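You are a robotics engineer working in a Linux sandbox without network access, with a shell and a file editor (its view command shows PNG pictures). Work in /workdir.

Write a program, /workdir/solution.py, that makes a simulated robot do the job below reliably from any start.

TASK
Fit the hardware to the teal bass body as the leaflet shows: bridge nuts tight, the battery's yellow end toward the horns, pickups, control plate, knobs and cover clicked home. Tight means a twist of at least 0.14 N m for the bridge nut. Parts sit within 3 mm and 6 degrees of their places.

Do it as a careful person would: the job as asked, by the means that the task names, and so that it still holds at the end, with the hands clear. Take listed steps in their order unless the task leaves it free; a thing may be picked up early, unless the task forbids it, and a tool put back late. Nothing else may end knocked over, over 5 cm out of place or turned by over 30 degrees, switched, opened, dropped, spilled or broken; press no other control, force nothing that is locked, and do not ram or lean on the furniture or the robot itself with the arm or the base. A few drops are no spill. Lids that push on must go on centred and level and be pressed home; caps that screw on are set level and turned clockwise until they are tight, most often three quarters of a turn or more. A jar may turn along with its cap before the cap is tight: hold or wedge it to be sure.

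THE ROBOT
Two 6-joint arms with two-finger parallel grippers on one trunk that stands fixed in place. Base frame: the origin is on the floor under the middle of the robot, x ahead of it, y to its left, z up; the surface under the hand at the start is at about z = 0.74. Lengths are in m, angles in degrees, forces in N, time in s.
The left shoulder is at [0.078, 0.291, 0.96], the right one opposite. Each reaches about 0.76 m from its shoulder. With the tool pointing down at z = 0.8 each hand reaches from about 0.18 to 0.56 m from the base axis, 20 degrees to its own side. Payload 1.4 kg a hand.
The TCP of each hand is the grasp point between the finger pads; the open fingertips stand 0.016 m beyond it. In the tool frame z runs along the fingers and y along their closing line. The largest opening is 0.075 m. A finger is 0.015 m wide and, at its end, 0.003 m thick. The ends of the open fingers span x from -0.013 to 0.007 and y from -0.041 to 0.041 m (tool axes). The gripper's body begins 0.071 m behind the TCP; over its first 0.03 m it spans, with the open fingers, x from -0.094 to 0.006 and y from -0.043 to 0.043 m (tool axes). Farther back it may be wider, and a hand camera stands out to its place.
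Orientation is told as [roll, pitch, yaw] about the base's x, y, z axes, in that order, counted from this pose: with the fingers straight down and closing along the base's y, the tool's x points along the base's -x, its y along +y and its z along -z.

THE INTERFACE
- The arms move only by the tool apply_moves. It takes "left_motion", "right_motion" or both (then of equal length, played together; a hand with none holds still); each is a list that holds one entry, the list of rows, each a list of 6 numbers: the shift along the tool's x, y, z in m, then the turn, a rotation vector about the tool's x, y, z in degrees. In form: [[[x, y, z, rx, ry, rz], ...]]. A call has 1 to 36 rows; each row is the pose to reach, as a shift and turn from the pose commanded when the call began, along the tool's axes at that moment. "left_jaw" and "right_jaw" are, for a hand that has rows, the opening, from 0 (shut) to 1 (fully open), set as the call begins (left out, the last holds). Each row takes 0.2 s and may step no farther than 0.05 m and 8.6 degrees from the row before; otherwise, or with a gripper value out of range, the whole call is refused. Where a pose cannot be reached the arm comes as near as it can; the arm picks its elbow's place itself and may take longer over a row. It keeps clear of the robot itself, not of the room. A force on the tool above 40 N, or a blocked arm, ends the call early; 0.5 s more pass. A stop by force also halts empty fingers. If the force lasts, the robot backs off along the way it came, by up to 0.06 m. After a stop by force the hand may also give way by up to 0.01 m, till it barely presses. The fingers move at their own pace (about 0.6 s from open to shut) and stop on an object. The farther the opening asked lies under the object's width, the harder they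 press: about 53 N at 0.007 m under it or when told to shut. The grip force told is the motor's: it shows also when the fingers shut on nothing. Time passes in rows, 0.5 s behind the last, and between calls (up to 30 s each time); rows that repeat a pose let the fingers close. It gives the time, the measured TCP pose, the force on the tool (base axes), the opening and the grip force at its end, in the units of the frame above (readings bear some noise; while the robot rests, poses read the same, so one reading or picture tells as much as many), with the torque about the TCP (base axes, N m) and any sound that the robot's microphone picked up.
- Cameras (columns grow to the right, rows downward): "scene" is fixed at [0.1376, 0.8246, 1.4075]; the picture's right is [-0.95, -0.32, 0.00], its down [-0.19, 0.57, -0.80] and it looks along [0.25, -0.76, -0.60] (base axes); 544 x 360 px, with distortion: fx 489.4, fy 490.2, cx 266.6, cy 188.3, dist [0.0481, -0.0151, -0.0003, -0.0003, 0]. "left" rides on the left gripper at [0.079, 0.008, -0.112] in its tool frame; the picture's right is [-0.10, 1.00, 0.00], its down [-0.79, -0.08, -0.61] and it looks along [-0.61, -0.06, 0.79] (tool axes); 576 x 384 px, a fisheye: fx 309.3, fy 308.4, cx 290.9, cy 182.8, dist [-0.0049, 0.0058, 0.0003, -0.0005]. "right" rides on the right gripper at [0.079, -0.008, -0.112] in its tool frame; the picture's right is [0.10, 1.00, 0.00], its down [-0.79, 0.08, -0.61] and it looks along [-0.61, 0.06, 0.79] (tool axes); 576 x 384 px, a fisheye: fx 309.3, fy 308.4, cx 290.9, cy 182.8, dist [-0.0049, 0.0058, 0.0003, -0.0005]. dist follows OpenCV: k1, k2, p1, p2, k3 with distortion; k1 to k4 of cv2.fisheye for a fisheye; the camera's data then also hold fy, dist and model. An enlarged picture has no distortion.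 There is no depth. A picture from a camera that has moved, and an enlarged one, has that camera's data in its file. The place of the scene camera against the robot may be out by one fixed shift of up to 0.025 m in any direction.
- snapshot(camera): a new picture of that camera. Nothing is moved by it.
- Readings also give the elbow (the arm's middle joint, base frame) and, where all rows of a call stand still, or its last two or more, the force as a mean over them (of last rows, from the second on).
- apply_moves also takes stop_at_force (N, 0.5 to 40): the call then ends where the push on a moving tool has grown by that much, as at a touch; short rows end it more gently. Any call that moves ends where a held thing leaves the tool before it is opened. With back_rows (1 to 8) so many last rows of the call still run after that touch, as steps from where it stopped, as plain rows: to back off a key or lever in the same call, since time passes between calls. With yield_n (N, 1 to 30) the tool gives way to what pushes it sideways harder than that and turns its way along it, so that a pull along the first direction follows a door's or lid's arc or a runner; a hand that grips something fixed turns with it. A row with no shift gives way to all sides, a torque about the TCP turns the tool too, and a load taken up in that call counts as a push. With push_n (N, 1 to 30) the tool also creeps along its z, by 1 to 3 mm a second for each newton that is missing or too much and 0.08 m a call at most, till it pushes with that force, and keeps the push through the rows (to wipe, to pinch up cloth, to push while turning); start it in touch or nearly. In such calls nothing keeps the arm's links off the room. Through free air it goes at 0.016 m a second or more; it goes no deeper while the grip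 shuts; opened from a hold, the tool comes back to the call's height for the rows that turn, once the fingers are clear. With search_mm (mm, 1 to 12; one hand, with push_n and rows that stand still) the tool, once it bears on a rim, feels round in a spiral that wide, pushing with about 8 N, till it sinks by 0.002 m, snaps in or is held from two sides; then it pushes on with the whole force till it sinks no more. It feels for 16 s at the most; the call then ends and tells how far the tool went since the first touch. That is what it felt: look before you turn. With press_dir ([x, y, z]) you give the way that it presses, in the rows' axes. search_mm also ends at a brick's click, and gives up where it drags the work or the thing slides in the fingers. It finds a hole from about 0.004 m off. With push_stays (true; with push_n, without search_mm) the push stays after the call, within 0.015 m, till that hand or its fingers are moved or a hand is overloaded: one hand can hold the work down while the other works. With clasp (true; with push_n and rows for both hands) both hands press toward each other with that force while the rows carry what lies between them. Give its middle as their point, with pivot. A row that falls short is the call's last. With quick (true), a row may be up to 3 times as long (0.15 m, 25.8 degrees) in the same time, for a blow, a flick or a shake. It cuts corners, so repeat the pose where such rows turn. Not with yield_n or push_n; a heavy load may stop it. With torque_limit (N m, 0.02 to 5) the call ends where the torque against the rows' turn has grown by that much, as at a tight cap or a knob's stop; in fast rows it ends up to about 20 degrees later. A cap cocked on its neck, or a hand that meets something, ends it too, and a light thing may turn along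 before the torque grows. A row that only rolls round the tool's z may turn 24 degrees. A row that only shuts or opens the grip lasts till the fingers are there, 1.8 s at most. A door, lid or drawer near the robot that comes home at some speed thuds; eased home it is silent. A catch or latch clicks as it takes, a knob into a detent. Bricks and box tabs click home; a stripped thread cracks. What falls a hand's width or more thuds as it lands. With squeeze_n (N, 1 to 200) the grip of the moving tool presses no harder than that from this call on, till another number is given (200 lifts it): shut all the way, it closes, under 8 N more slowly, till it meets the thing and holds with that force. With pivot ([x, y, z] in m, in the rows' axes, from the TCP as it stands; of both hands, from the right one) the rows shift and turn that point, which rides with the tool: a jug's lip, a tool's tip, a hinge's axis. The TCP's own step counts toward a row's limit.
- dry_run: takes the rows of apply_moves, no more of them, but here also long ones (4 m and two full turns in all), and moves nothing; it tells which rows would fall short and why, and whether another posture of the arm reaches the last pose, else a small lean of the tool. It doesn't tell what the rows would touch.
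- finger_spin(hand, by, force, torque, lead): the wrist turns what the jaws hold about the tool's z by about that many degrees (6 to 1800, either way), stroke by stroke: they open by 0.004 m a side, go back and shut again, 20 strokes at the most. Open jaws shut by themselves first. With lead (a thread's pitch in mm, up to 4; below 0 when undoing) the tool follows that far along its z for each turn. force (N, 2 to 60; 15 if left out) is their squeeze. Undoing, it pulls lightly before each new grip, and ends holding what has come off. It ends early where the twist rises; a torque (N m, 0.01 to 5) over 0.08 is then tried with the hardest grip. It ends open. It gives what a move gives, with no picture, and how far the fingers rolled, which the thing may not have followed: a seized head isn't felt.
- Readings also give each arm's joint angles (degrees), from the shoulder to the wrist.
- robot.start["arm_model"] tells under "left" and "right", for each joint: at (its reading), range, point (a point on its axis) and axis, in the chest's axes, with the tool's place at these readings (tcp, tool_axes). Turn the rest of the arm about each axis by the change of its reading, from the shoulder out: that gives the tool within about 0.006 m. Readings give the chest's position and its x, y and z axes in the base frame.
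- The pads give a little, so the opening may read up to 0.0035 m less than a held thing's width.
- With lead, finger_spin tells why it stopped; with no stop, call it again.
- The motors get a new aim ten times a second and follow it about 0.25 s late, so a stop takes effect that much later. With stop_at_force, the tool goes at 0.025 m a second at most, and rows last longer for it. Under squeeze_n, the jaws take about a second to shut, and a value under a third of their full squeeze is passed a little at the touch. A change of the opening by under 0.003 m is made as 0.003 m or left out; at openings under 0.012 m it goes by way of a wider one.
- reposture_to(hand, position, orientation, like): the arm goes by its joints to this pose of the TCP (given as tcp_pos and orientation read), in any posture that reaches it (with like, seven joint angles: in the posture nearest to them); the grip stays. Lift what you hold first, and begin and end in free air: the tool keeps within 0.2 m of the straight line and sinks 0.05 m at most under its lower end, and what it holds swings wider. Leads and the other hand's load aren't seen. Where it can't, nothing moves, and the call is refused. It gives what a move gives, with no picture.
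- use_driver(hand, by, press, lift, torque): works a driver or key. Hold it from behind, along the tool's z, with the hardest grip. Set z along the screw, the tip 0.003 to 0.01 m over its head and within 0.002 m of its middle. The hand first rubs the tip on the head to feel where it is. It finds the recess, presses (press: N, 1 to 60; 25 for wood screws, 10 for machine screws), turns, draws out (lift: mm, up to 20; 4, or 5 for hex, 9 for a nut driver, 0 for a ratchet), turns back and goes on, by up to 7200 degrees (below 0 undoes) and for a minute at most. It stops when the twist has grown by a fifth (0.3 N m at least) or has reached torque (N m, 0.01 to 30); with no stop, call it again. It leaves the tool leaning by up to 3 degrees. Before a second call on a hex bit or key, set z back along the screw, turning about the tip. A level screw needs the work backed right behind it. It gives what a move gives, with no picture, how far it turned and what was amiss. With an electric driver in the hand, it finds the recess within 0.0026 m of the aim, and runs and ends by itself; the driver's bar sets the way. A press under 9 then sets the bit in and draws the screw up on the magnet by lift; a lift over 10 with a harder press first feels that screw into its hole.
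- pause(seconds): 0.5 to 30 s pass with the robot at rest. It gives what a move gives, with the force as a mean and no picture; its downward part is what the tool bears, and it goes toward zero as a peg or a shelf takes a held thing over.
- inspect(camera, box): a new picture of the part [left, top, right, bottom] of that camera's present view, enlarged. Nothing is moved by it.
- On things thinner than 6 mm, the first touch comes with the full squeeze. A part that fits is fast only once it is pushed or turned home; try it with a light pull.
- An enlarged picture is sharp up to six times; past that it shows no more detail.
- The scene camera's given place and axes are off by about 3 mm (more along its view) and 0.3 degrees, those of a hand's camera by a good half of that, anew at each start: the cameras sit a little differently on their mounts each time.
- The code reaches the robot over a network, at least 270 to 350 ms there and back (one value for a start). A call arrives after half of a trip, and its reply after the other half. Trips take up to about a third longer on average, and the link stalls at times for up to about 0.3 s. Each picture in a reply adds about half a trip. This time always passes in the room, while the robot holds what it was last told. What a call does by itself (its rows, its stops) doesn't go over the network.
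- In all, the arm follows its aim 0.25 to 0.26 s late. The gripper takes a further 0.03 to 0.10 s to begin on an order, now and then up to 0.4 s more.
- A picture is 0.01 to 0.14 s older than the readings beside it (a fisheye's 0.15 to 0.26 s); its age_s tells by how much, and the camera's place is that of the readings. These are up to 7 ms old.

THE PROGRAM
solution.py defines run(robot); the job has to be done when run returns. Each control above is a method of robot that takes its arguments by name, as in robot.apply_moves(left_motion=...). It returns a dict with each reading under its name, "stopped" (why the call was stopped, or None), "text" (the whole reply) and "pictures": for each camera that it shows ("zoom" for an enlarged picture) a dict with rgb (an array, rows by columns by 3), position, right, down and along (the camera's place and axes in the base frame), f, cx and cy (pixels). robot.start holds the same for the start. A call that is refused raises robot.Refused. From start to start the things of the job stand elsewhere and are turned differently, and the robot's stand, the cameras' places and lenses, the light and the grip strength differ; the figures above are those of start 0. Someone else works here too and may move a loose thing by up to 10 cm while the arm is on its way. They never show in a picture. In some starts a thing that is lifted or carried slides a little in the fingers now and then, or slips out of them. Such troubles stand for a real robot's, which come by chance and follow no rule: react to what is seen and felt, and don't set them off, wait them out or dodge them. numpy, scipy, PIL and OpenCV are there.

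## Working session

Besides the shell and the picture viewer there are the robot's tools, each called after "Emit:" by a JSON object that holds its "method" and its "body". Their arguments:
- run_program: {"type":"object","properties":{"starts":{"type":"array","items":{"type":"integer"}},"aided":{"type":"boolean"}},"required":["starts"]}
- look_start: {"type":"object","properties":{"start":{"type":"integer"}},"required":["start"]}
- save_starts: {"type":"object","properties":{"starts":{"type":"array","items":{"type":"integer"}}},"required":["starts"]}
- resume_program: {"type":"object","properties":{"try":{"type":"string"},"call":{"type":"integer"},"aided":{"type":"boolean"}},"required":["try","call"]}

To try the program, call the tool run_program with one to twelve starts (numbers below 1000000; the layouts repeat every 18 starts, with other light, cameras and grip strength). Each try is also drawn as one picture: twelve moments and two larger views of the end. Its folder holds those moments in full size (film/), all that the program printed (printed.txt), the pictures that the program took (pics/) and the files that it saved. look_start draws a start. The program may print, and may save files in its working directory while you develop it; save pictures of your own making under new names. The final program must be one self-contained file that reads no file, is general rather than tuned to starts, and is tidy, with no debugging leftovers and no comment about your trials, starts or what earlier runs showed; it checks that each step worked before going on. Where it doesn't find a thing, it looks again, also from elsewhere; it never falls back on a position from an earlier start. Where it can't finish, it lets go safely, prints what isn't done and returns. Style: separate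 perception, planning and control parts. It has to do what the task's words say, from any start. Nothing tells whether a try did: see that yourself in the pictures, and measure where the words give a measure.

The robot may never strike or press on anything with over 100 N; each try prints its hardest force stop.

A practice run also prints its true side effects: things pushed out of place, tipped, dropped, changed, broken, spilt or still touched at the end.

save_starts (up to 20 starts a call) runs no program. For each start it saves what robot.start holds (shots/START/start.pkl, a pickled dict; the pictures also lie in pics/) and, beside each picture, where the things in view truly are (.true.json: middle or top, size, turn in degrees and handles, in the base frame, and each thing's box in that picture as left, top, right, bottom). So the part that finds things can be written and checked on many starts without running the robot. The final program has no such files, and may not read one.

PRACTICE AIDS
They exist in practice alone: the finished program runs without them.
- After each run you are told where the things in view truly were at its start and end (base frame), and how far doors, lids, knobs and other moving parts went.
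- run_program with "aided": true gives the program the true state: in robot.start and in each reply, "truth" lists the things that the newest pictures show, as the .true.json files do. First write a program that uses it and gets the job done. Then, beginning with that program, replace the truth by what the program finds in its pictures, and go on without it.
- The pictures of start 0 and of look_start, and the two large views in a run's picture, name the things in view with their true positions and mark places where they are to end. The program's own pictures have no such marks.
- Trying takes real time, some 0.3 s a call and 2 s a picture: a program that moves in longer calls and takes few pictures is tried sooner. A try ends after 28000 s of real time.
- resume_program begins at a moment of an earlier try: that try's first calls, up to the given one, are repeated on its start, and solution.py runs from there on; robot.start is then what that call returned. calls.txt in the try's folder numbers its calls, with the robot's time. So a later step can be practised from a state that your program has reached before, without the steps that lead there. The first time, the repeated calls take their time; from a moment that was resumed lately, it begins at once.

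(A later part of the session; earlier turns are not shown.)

View /tmp/a.png

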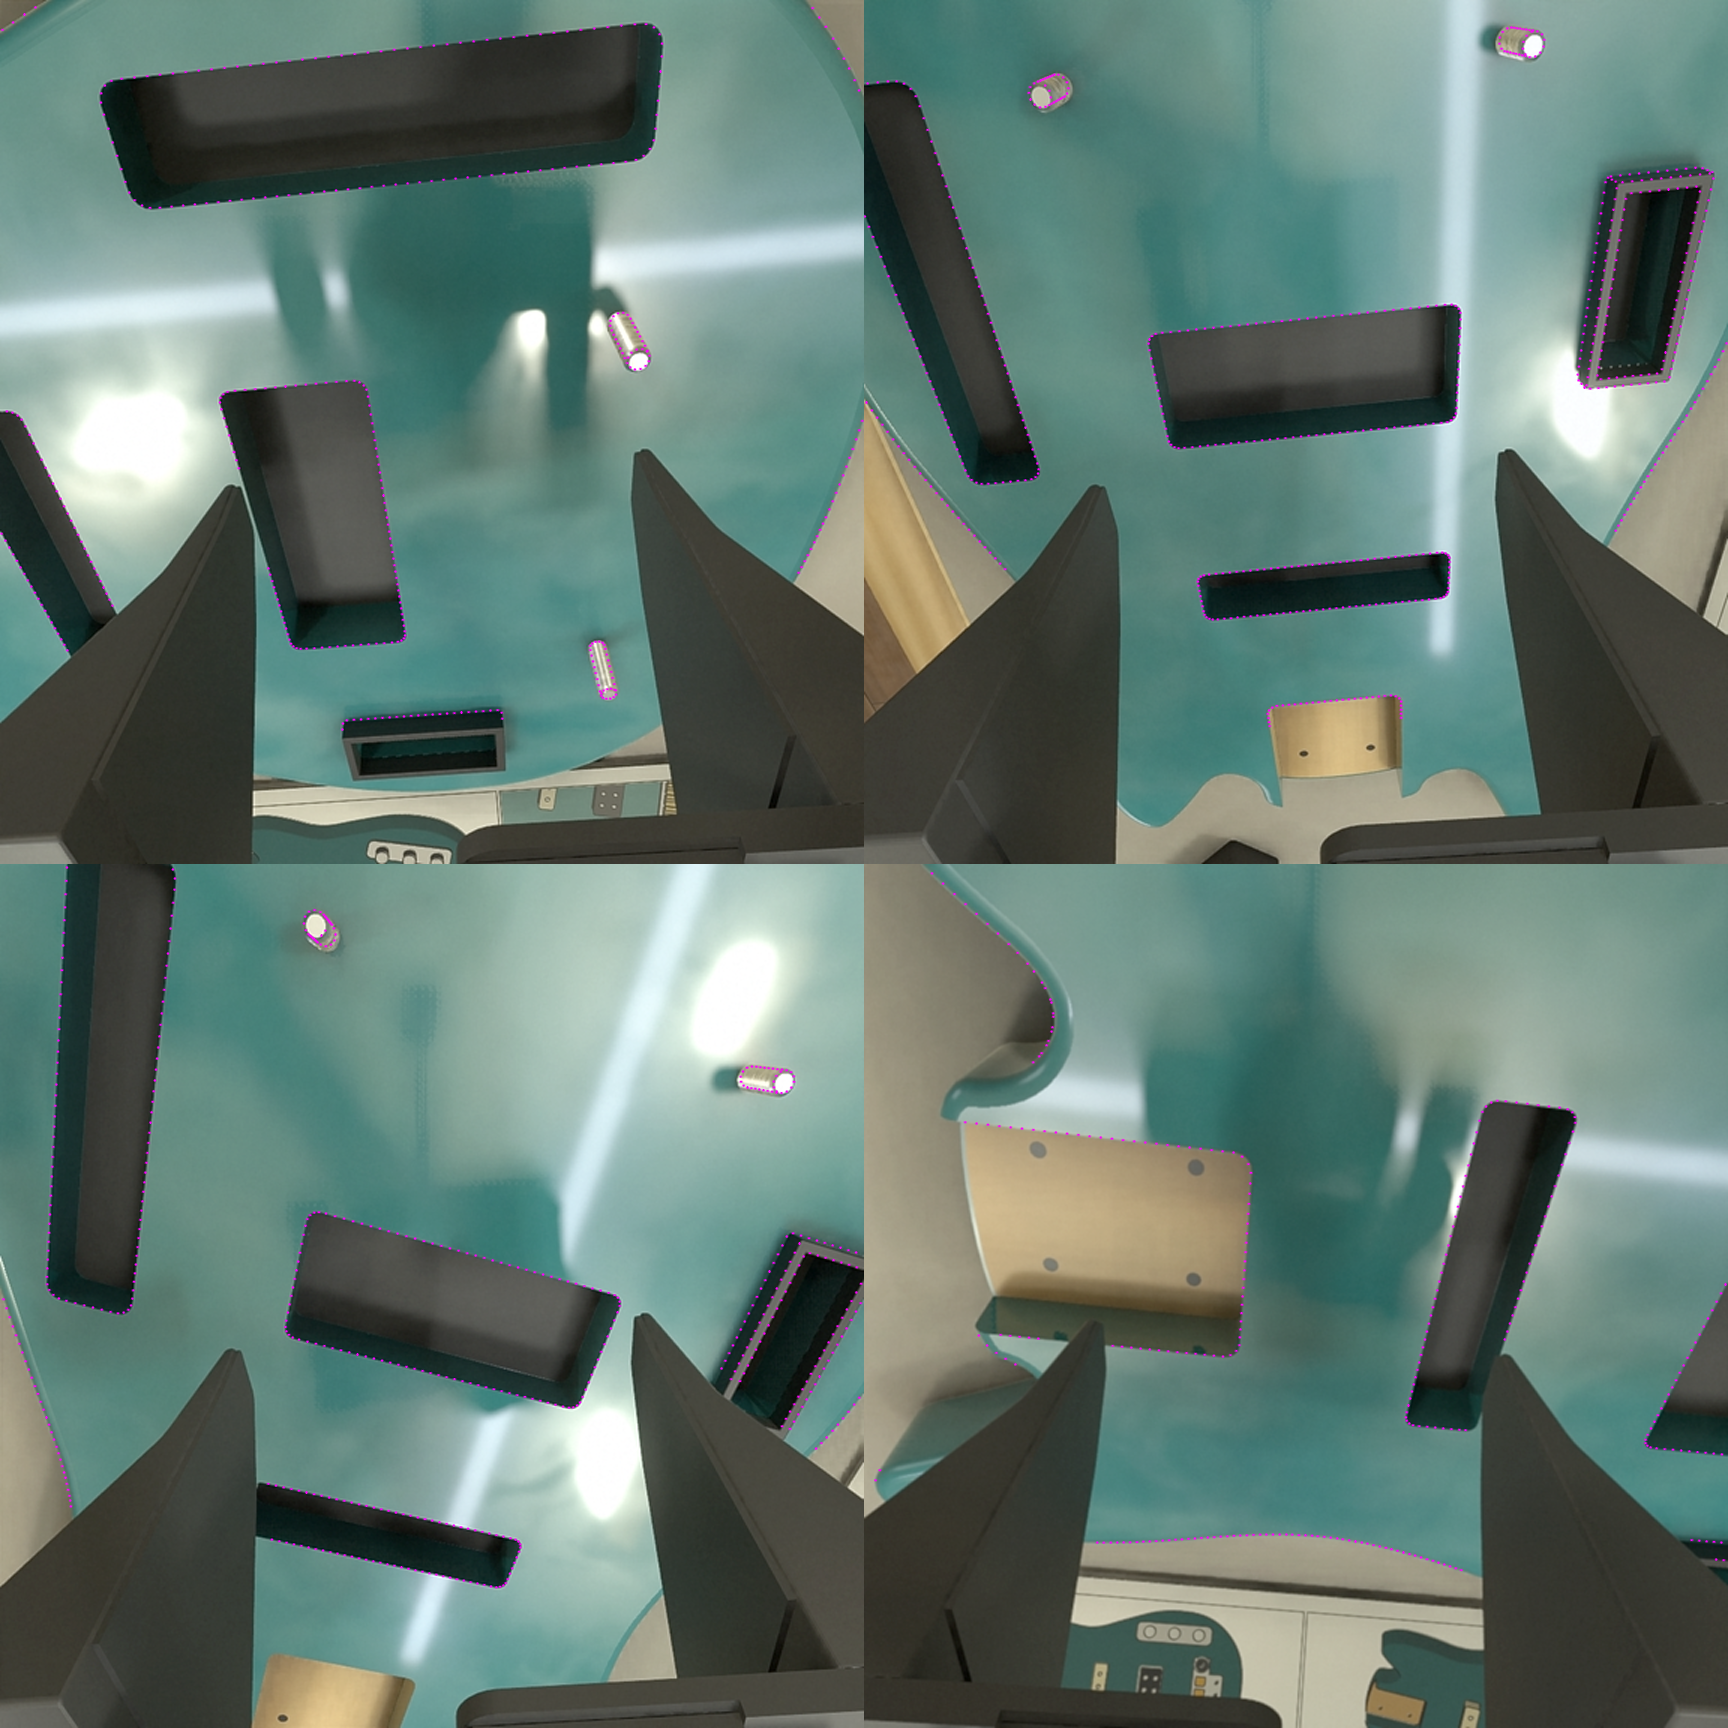

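```bash
cd /workdir; ls -la . src dev runs; wc -l src/*
```

```text
.:
total 40
drwxr-xr-x  8 agent agent 4096 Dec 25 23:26 .
drwxr-xr-x 22 root  root  4096 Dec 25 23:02 ..
drwxr-xr-x  3 agent agent 4096 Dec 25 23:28 dev
drwxr-xr-x  2 agent agent 4096 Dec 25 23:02 pics
drwxr-xr-x 11 agent agent 4096 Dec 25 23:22 runs
drwxr-xr-x 20 agent agent 4096 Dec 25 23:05 shots
-rw-r--r--  1 agent agent 1400 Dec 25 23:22 solution.py
drwxr-xr-x  2 agent agent 4096 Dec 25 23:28 src
drwxr-xr-x  3 agent agent 4096 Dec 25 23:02 start0

dev:
total 84
drwxr-xr-x 3 agent agent  4096 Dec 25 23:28 .
drwxr-xr-x 8 agent agent  4096 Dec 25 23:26 ..
drwxr-xr-x 2 agent agent  4096 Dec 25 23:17 __pycache__
-rw-r--r-- 1 agent agent  3577 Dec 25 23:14 ba1.py
-rw-r--r-- 1 agent agent  1213 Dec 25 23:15 ba2.py
-rw-r--r-- 1 agent agent   910 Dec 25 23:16 ba3.py
-rw-r--r-- 1 agent agent  2302 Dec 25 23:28 ba4.py
-rw-r--r-- 1 agent agent   351 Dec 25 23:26 build.py
-rw-r--r-- 1 agent agent  2670 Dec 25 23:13 cam.py
-rw-r--r-- 1 agent agent  1906 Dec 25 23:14 edge.py
-rw-r--r-- 1 agent agent  2437 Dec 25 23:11 kin.py
-rw-r--r-- 1 agent agent 26160 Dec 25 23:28 lib.py
-rw-r--r-- 1 agent agent   642 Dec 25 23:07 mont.py
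-rw-r--r-- 1 agent agent  4547 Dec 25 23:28 util.py

runs:
total 44
drwxr-xr-x 11 agent agent 4096 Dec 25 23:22 .
drwxr-xr-x  8 agent agent 4096 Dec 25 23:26 ..
drwxr-xr-x  3 agent agent 4096 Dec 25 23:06 002_start13
drwxr-xr-x  4 agent agent 4096 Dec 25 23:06 003_start13
drwxr-xr-x  4 agent agent 4096 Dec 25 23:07 004_start4
drwxr-xr-x  4 agent agent 4096 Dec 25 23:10 005_start0
drwxr-xr-x  4 agent agent 4096 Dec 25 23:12 006_start0
drwxr-xr-x  4 agent agent 4096 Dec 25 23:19 007_start0
drwxr-xr-x  4 agent agent 4096 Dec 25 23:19 007_start7
drwxr-xr-x  4 agent agent 4096 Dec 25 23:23 008_start7
drwxr-xr-x  4 agent agent 4096 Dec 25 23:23 008_start9

src:
total 48
drwxr-xr-x 2 agent agent 4096 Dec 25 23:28 .
drwxr-xr-x 8 agent agent 4096 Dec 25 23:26 ..
-rw-r--r-- 1 agent agent  644 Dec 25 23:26 00_head.py
-rw-r--r-- 1 agent agent 2696 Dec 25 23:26 10_geometry.py
-rw-r--r-- 1 agent agent 3928 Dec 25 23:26 20_arm.py
-rw-r--r-- 1 agent agent 8947 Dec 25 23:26 30_shapes.py
-rw-r--r-- 1 agent agent 1052 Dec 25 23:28 40_models.py
-rw-r--r-- 1 agent agent 8895 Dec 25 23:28 50_views.py
   22 src/00_head.py
   92 src/10_geometry.py
   78 src/20_arm.py
  186 src/30_shapes.py
   26 src/40_models.py
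  188 src/50_views.py
  592 total
```

```bash
cd /workdir; cat src/00_head.py src/10_geometry.py src/20_arm.py src/30_shapes.py
```

```text
"""Fit the hardware to the teal bass body, in the order of the leaflet.

The file has these parts: geometry, models (arm, hand, body, hardware), perception, planning,
control and the job itself. Lengths are in m and angles in degrees unless a name says otherwise;
the drawings of the models are in mm.
"""
from dataclasses import dataclass, field

import cv2
import numpy as np
from scipy.optimize import least_squares
from scipy.spatial import ConvexHull
from scipy.spatial.transform import Rotation

MM = 0.001
HANDS = ("left", "right")


class Trouble(Exception):
    """A step did not work out; the message says what was seen or felt."""


# ======================================================================================
# Geometry
# ======================================================================================

X, Y, Z = np.eye(3)


def unit(v):
    v = np.asarray(v, float)
    return v / np.maximum(np.linalg.norm(v, axis=-1, keepdims=True), 1e-12)


def shift(x, y=None, z=None):
    """A translation, or a stack of them, as 4 x 4 matrices."""
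    p = np.asarray(x, float) if y is None else np.stack(np.broadcast_arrays(x, y, z), -1)
    out = np.tile(np.eye(4), p.shape[:-1] + (1, 1))
    out[..., :3, 3] = p
    return out


def turn(axis, degrees=1.0):
    """A rotation by the vector axis * degrees, or a stack of them, as 4 x 4 matrices."""
    v = np.asarray(axis, float) * np.radians(np.asarray(degrees, float))[..., None]
    out = np.tile(np.eye(4), v.shape[:-1] + (1, 1))
    if v.size:
        matrices = Rotation.from_rotvec(v.reshape(-1, 3)).as_matrix()
        out[..., :3, :3] = matrices.reshape(v.shape[:-1] + (3, 3))
    return out


def frame(x, y, z, origin=(0, 0, 0)):
    out = shift(origin)
    out[:3, :3] = np.array([x, y, z], float).T
    return out


def inverse(pose):
    out = np.zeros_like(pose)
    out[..., :3, :3] = np.swapaxes(pose[..., :3, :3], -1, -2)
    out[..., :3, 3] = -(out[..., :3, :3] @ pose[..., :3, 3:])[..., 0]
    out[..., 3, 3] = 1
    return out


def apply(pose, points):
    """Carry points by one pose, or a list of points by each of a stack of poses."""
    points = np.asarray(points, float)
    if pose.ndim == 2:
        return points @ pose[:3, :3].T + pose[:3, 3]
    return points @ np.swapaxes(pose[..., :3, :3], -1, -2) + pose[..., None, :3, 3]


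def spin(pose):
    """The rotation of a pose alone."""
    out = pose.copy()
    out[..., :3, 3] = 0
    return out


def twist(pose):
    """A pose as six numbers: its shift and its rotation vector in degrees."""
    return np.r_[pose[:3, 3], Rotation.from_matrix(pose[:3, :3]).as_rotvec(degrees=True)]


def untwist(numbers):
    return shift(numbers[:3]) @ turn(numbers[3:])


def angle(a, b):
    return np.degrees(np.arccos(np.clip((unit(a) * unit(b)).sum(-1), -1, 1)))


def swing(a, b):
    """The shortest rotation that takes direction a to direction b."""
    axis = np.cross(a, b)
    if np.linalg.norm(axis) < 1e-9:
        axis = np.cross(a, X if abs(unit(a)[0]) < 0.9 else Y)
    return turn(unit(axis), angle(a, b))


def heading(v):
    return np.degrees(np.arctan2(v[..., 1], v[..., 0]))


def gap(a, b):
    """Distance and angle between two poses."""
    return (np.linalg.norm(a[:3, 3] - b[:3, 3]), np.linalg.norm(twist(inverse(a) @ b)[3:]))


DOWN = np.diag([-1.0, 1.0, -1.0, 1.0])


# ======================================================================================
# Models: the arm
# ======================================================================================

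class Kinematics:
    """One arm. Its joints truly stand off their readings, by an offset and by sag."""

    LOW = np.array([-148.0, -88, 2, -88, 2, -118])
    HIGH = np.array([173.0, 118, 175, 88, 178, 118])
    HUB, UPPER, FORE, KINK, WRIST, PALM, CRANK = 0.02, 0.264, 0.245, 0.06, 0.074, 0.1663, 0.044

    def __init__(self, start, hand):
        self.side = 1 if hand == "left" else -1
        points = np.array(start["arm_model"][hand]["point"])
        self.base = np.array([points[0, 0], points[0, 1], points[1, 2]]) + start["chest position"]
        self.offset = np.zeros(6)
        self.sag = np.zeros(3)

    def links(self, q):
        """Frames of the elbow, the two wrist joints and the tool at these true angles."""
        q, s = np.moveaxis(np.asarray(q, float), -1, 0), self.side
        elbow = (shift(self.base) @ turn(Z, -s * q[0]) @ shift(self.HUB, 0, 0) @ turn(Y, q[1])
                 @ shift(0, 0, self.UPPER) @ turn(Y, q[2]))
        wrist = elbow @ shift(-self.KINK, 0, self.FORE) @ turn(Y, q[3])
        palm = wrist @ shift(0, 0, self.WRIST) @ turn(X, -s * (q[4] - 90))
        return elbow, wrist, palm, palm @ turn(Z, -s * q[5]) @ shift(self.CRANK, 0, self.PALM)

    def forward(self, q):
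        return self.links(q)[-1]

    def solve(self, tool):
        """True angles for these tool poses; not a number where they are out of reach."""
        x, z = tool[..., :3, 0], tool[..., :3, 2]
        pivot = tool[..., :3, 3] - self.CRANK * x - self.PALM * z - self.base
        azimuth = np.arctan2(pivot[..., 1], pivot[..., 0])
        out = np.stack([np.cos(azimuth), np.sin(azimuth), 0 * azimuth], -1)
        across = np.cross(Z, out)
        pitch = np.arctan2((z * out).sum(-1), z[..., 2]) % (2 * np.pi)
        a = (pivot * out).sum(-1) - self.HUB - self.WRIST * np.sin(pitch)
        b = pivot[..., 2] - self.WRIST * np.cos(pitch)
        fore = np.hypot(self.FORE, self.KINK)
        cosine = (a * a + b * b - self.UPPER ** 2 - fore ** 2) / (2 * self.UPPER * fore)
        bend = np.arccos(np.where(np.abs(cosine) < 1, cosine, np.nan))
        shoulder = np.arctan2(a, b) - np.arctan2(fore * np.sin(bend),
                                                 self.UPPER + fore * np.cos(bend))
        elbow = bend + np.arctan2(self.KINK, self.FORE)
        yaw = np.arcsin(np.clip((z * across).sum(-1), -1, 1))
        zero = out * np.cos(pitch)[..., None] - Z * np.sin(pitch)[..., None]
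        roll = np.arctan2((x * np.cross(z, zero)).sum(-1), (x * zero).sum(-1))
        s = self.side
        return np.degrees(np.stack([-s * azimuth, shoulder, elbow, pitch - shoulder - elbow,
                                    np.pi / 2 + s * yaw, -s * roll], -1))

    def error(self, q):
        """True angles less their readings."""
        q = np.radians(np.asarray(q, float))
        wrist = 0.12 * np.sin(q[..., 1:4].sum(-1))
        elbow = wrist + 0.48 * np.sin(q[..., 1] + q[..., 2] - np.arctan2(self.KINK, self.FORE))
        shoulder = elbow + 0.85 * np.sin(q[..., 1])
        out = np.zeros(q.shape) + self.offset
        out[..., 1:4] += self.sag * np.stack([shoulder, elbow, wrist], -1)
        return out

    def true_pose(self, read):
        q = self.solve(read)
        return self.forward(q + self.error(q)) if np.isfinite(q).all() else read

    def read_pose(self, q):
        """What the tool reads at these true angles."""
        return self.forward(q - self.error(q - self.error(q)))

    def slack(self, q):
        """Degrees left to the nearest joint limit or to a stretched elbow."""
        read = q - self.error(q)
        room = np.minimum(read - self.LOW, self.HIGH - read).min(-1)
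        return np.nan_to_num(np.minimum(room, 0.5 * (read[..., 2] - 24)), nan=-90)


# ======================================================================================
# Models: shapes made of convex solids, with the edges that a camera can see of them
# ======================================================================================

# How the colour changes from a material to what usually lies beside it (red, green, blue).
CONTRAST = {"black": (1, 1, 1), "brass": (-1, -0.4, 1.4), "yellow": (-1, -0.4, 1.4),
            "blue": (1, 0.5, -1.2), "cream": (-1, -1, -0.5), "teal": (1, -0.5, -0.3),
            "spot": (-1, -1, -1), "chrome": (0, 0, 0), "steel": (0, 0, 0), "any": (0, 0, 0)}


def rounded(length, width, radius=0.0, x=0.0, y=0.0):
    """Corners of a rectangle, counterclockwise, with rounded corners."""
    arc = np.radians(np.linspace(0, 90, 5 if radius else 1))
    points = [np.c_[x + sx * (length / 2 - radius) + radius * np.cos(arc + k * np.pi / 2),
                    y + sy * (width / 2 - radius) + radius * np.sin(arc + k * np.pi / 2)]
              for k, (sx, sy) in enumerate([(1, 1), (-1, 1), (-1, -1), (1, -1)])]
    return np.vstack(points)


def circle(diameter, x=0.0, y=0.0, sides=24):
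    t = np.arange(sides) * 2 * np.pi / sides
    radius = diameter / (1 + np.cos(np.pi / sides))
    return np.c_[x + radius * np.cos(t), y + radius * np.sin(t)]


def layers(outline, *heights):
    return np.vstack([np.c_[outline, np.full(len(outline), z)] for z in heights])


def brick(length, width, low, high, radius=0.0, x=0.0, y=0.0):
    """Core of a box whose edges are all rounded by that radius."""
    outline = rounded(length - 2 * radius, width - 2 * radius, 0, x, y)
    return layers(outline, low + radius, high - radius)


class Solid:
    """The convex hull of some points (mm), grown by a radius."""

    def __init__(self, points, material="any", radius=0.0):
        hull = ConvexHull(np.asarray(points, float) * MM)
        self.material, self.radius = material, radius * MM
        self.corners = hull.points[hull.vertices]
        self.facets = hull.points[hull.simplices]
        self.normals = hull.equations[:, :3]
        self.planes = np.unique(hull.equations.round(7), axis=0) - [0, 0, 0, self.radius]
        self.creases = []
        for i, others in enumerate(hull.neighbors):
            for k, j in enumerate(others):
                if j > i and angle(self.normals[i], self.normals[j]) > 1:
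                    a, b = hull.points[np.delete(hull.simplices[i], k)]
                    self.creases.append((a, b, self.normals[i], self.normals[j]))

    def depth(self, points):
        """How far the points lie inside (below zero: about how far outside)."""
        return -(points @ self.planes[:, :3].T + self.planes[:, 3]).max(-1)

    def hides(self, eye, points, margin=0.0):
        rate = (points - eye) @ self.planes[:, :3].T
        start = self.planes[:, :3] @ eye + self.planes[:, 3] - margin
        when = -start / np.where(np.abs(rate) < 1e-12, 1e-12, rate)
        enter = np.where(rate < 0, when, 0).max(-1)
        return enter < np.where(rate < 0, 1, np.minimum(when, 1)).min(-1)


@dataclass
class Mark:
    """A line drawn on a face (mm), counterclockwise round its material, seen from outside."""
    points: np.ndarray
    material: str = "any"
    weight: float = 1.0
    normal: tuple = (0, 0, 1)
    closed: bool = True
    fillet: float = 0.0


@dataclass
class Edges:
    points: np.ndarray
    along: np.ndarray
    outward: np.ndarray
    weight: np.ndarray
    contrast: np.ndarray

    def __getitem__(self, keep):
        return Edges(*(column[keep] for column in vars(self).values()))


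class Shape:
    """Solids and marks, sampled along their edges and over their faces."""

    def __init__(self, solids, marks=(), step=2.0, creases=0.5):
        self.solids, self.step = list(solids), step * MM
        rows = []
        for owner, solid in enumerate(self.solids):
            for a, b, first, second in solid.creases:
                sharp = creases if angle(first, second) > 50 else 0.0
                rows += self._sample(a, b, first, second, solid.radius, 1.0, sharp, owner,
                                     solid.material)
        for mark in marks:
            points, normal = mark.points * MM, np.array(mark.normal, float)
            count = len(points) - (not mark.closed)
            for a, b in zip(points[:count], np.roll(points, -1, 0)):
                rows += self._sample(a, b, normal, unit(np.cross(b - a, normal)),
                                     mark.fillet * MM, mark.weight, 0.0, -1, mark.material)
        columns = [np.array(column) for column in zip(*rows)]
        keep = np.ones(len(rows), bool)
        for owner, solid in enumerate(self.solids):
            point, _, first, second, radius = columns[:5]
            for a, b in ((first, second), (second, first)):
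                probe = point + a * (radius[:, None] + 0.2 * MM) - b * 0.2 * MM
                keep &= (solid.depth(probe) < 0) | np.isin(columns[7], (owner, -1))
        (self.point, self.along, self.first, self.second, self.radius, self.weight, self.sharp,
         self.owner, self.contrast) = (column[keep] for column in columns)
        if self.solids:
            self._sample_faces()

    def _sample(self, a, b, first, second, radius, weight, sharp, owner, material):
        length = np.linalg.norm(b - a)
        count = max(1, round(length / self.step))
        share = weight * length / count / self.step
        return [(a + (b - a) * (k + 0.5) / count, unit(b - a), first, second, radius, share,
                 sharp, owner, unit(CONTRAST[material])) for k in range(count)]

    def _sample_faces(self, count=240):
        facets = np.vstack([solid.facets for solid in self.solids])
        normals = np.vstack([solid.normals for solid in self.solids])
        owners = np.concatenate([[k] * len(s.facets) for k, s in enumerate(self.solids)])
        area = np.linalg.norm(np.cross(facets[:, 1] - facets[:, 0], facets[:, 2] - facets[:, 0]),
                              axis=1)
        pick = np.searchsorted(np.cumsum(area) / area.sum(), (np.arange(count) + 0.5) / count)
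        mix = np.random.default_rng(0).dirichlet([1.5] * 3, count)
        radius = np.array([solid.radius for solid in self.solids])[owners[pick], None]
        points = (facets[pick] * mix[..., None]).sum(1) + radius * normals[pick]
        free = np.max([s.depth(points + 0.2 * MM * normals[pick]) for s in self.solids], 0) < 0
        self.skin, self.skin_normal = points[free], normals[pick][free]
        self.skin_owner = owners[pick][free]
        self.hull = np.vstack([solid.corners + solid.radius * 0.85 * np.sign(
            solid.corners - solid.corners.mean(0)) for solid in self.solids])
        self.reach = np.linalg.norm(self.hull, axis=1).max()

    def depth(self, points):
        return np.max([solid.depth(points) for solid in self.solids], 0)

    def hides(self, eye, points, margin=0.0):
        hidden = np.zeros(len(points), bool)
        for solid in self.solids:
            hidden |= solid.hides(eye, points, margin)
        return hidden

    def _unhidden(self, eye, points, owner):
        seen = np.ones(len(points), bool)
        for k, solid in enumerate(self.solids):
            others = owner != k
            if others.any():
                seen[others] &= ~solid.hides(eye, points[others], -0.15 * MM)
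        return seen

    def edges(self, eye):
        """The outlines, creases and marks that show from this point of the shape's frame."""
        sight = unit(eye - self.point)
        a, b = (self.first * sight).sum(1), (self.second * sight).sum(1)
        mark = self.owner < 0
        rim = np.where(mark, (self.radius > 0) & (a > 0.1) & (b < 0.05), a * b < 0)
        flat = mark & (self.radius == 0) & (a > 0.15)
        crease = ~mark & (a > 0.12) & (b > 0.12) & (self.sharp > 0)
        keep = np.flatnonzero(rim | flat | crease)
        middle = unit(self.first[keep] + self.second[keep])
        side = unit(np.cross(self.along[keep], sight[keep]))
        side *= np.sign((side * middle).sum(1, keepdims=True))
        crease, flat = crease[keep], flat[keep]
        outward = np.where(crease[:, None], middle, side)
        points = self.point[keep] + self.radius[keep, None] * outward
        edges = Edges(points, self.along[keep],
                      np.where(flat[:, None], self.second[keep], outward),
                      self.weight[keep] * np.where(crease, self.sharp[keep], 1.0),
                      self.contrast[keep] * ~crease[:, None])
        return edges[self._unhidden(eye, points, self.owner[keep])]

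    def faces(self, eye):
        """Points of the faces that show from there, and the solid that each lies on."""
        facing = (unit(eye - self.skin) * self.skin_normal).sum(1) > 0.2
        points, owner = self.skin[facing], self.skin_owner[facing]
        seen = self._unhidden(eye, points, owner)
        return points[seen], owner[seen]
```

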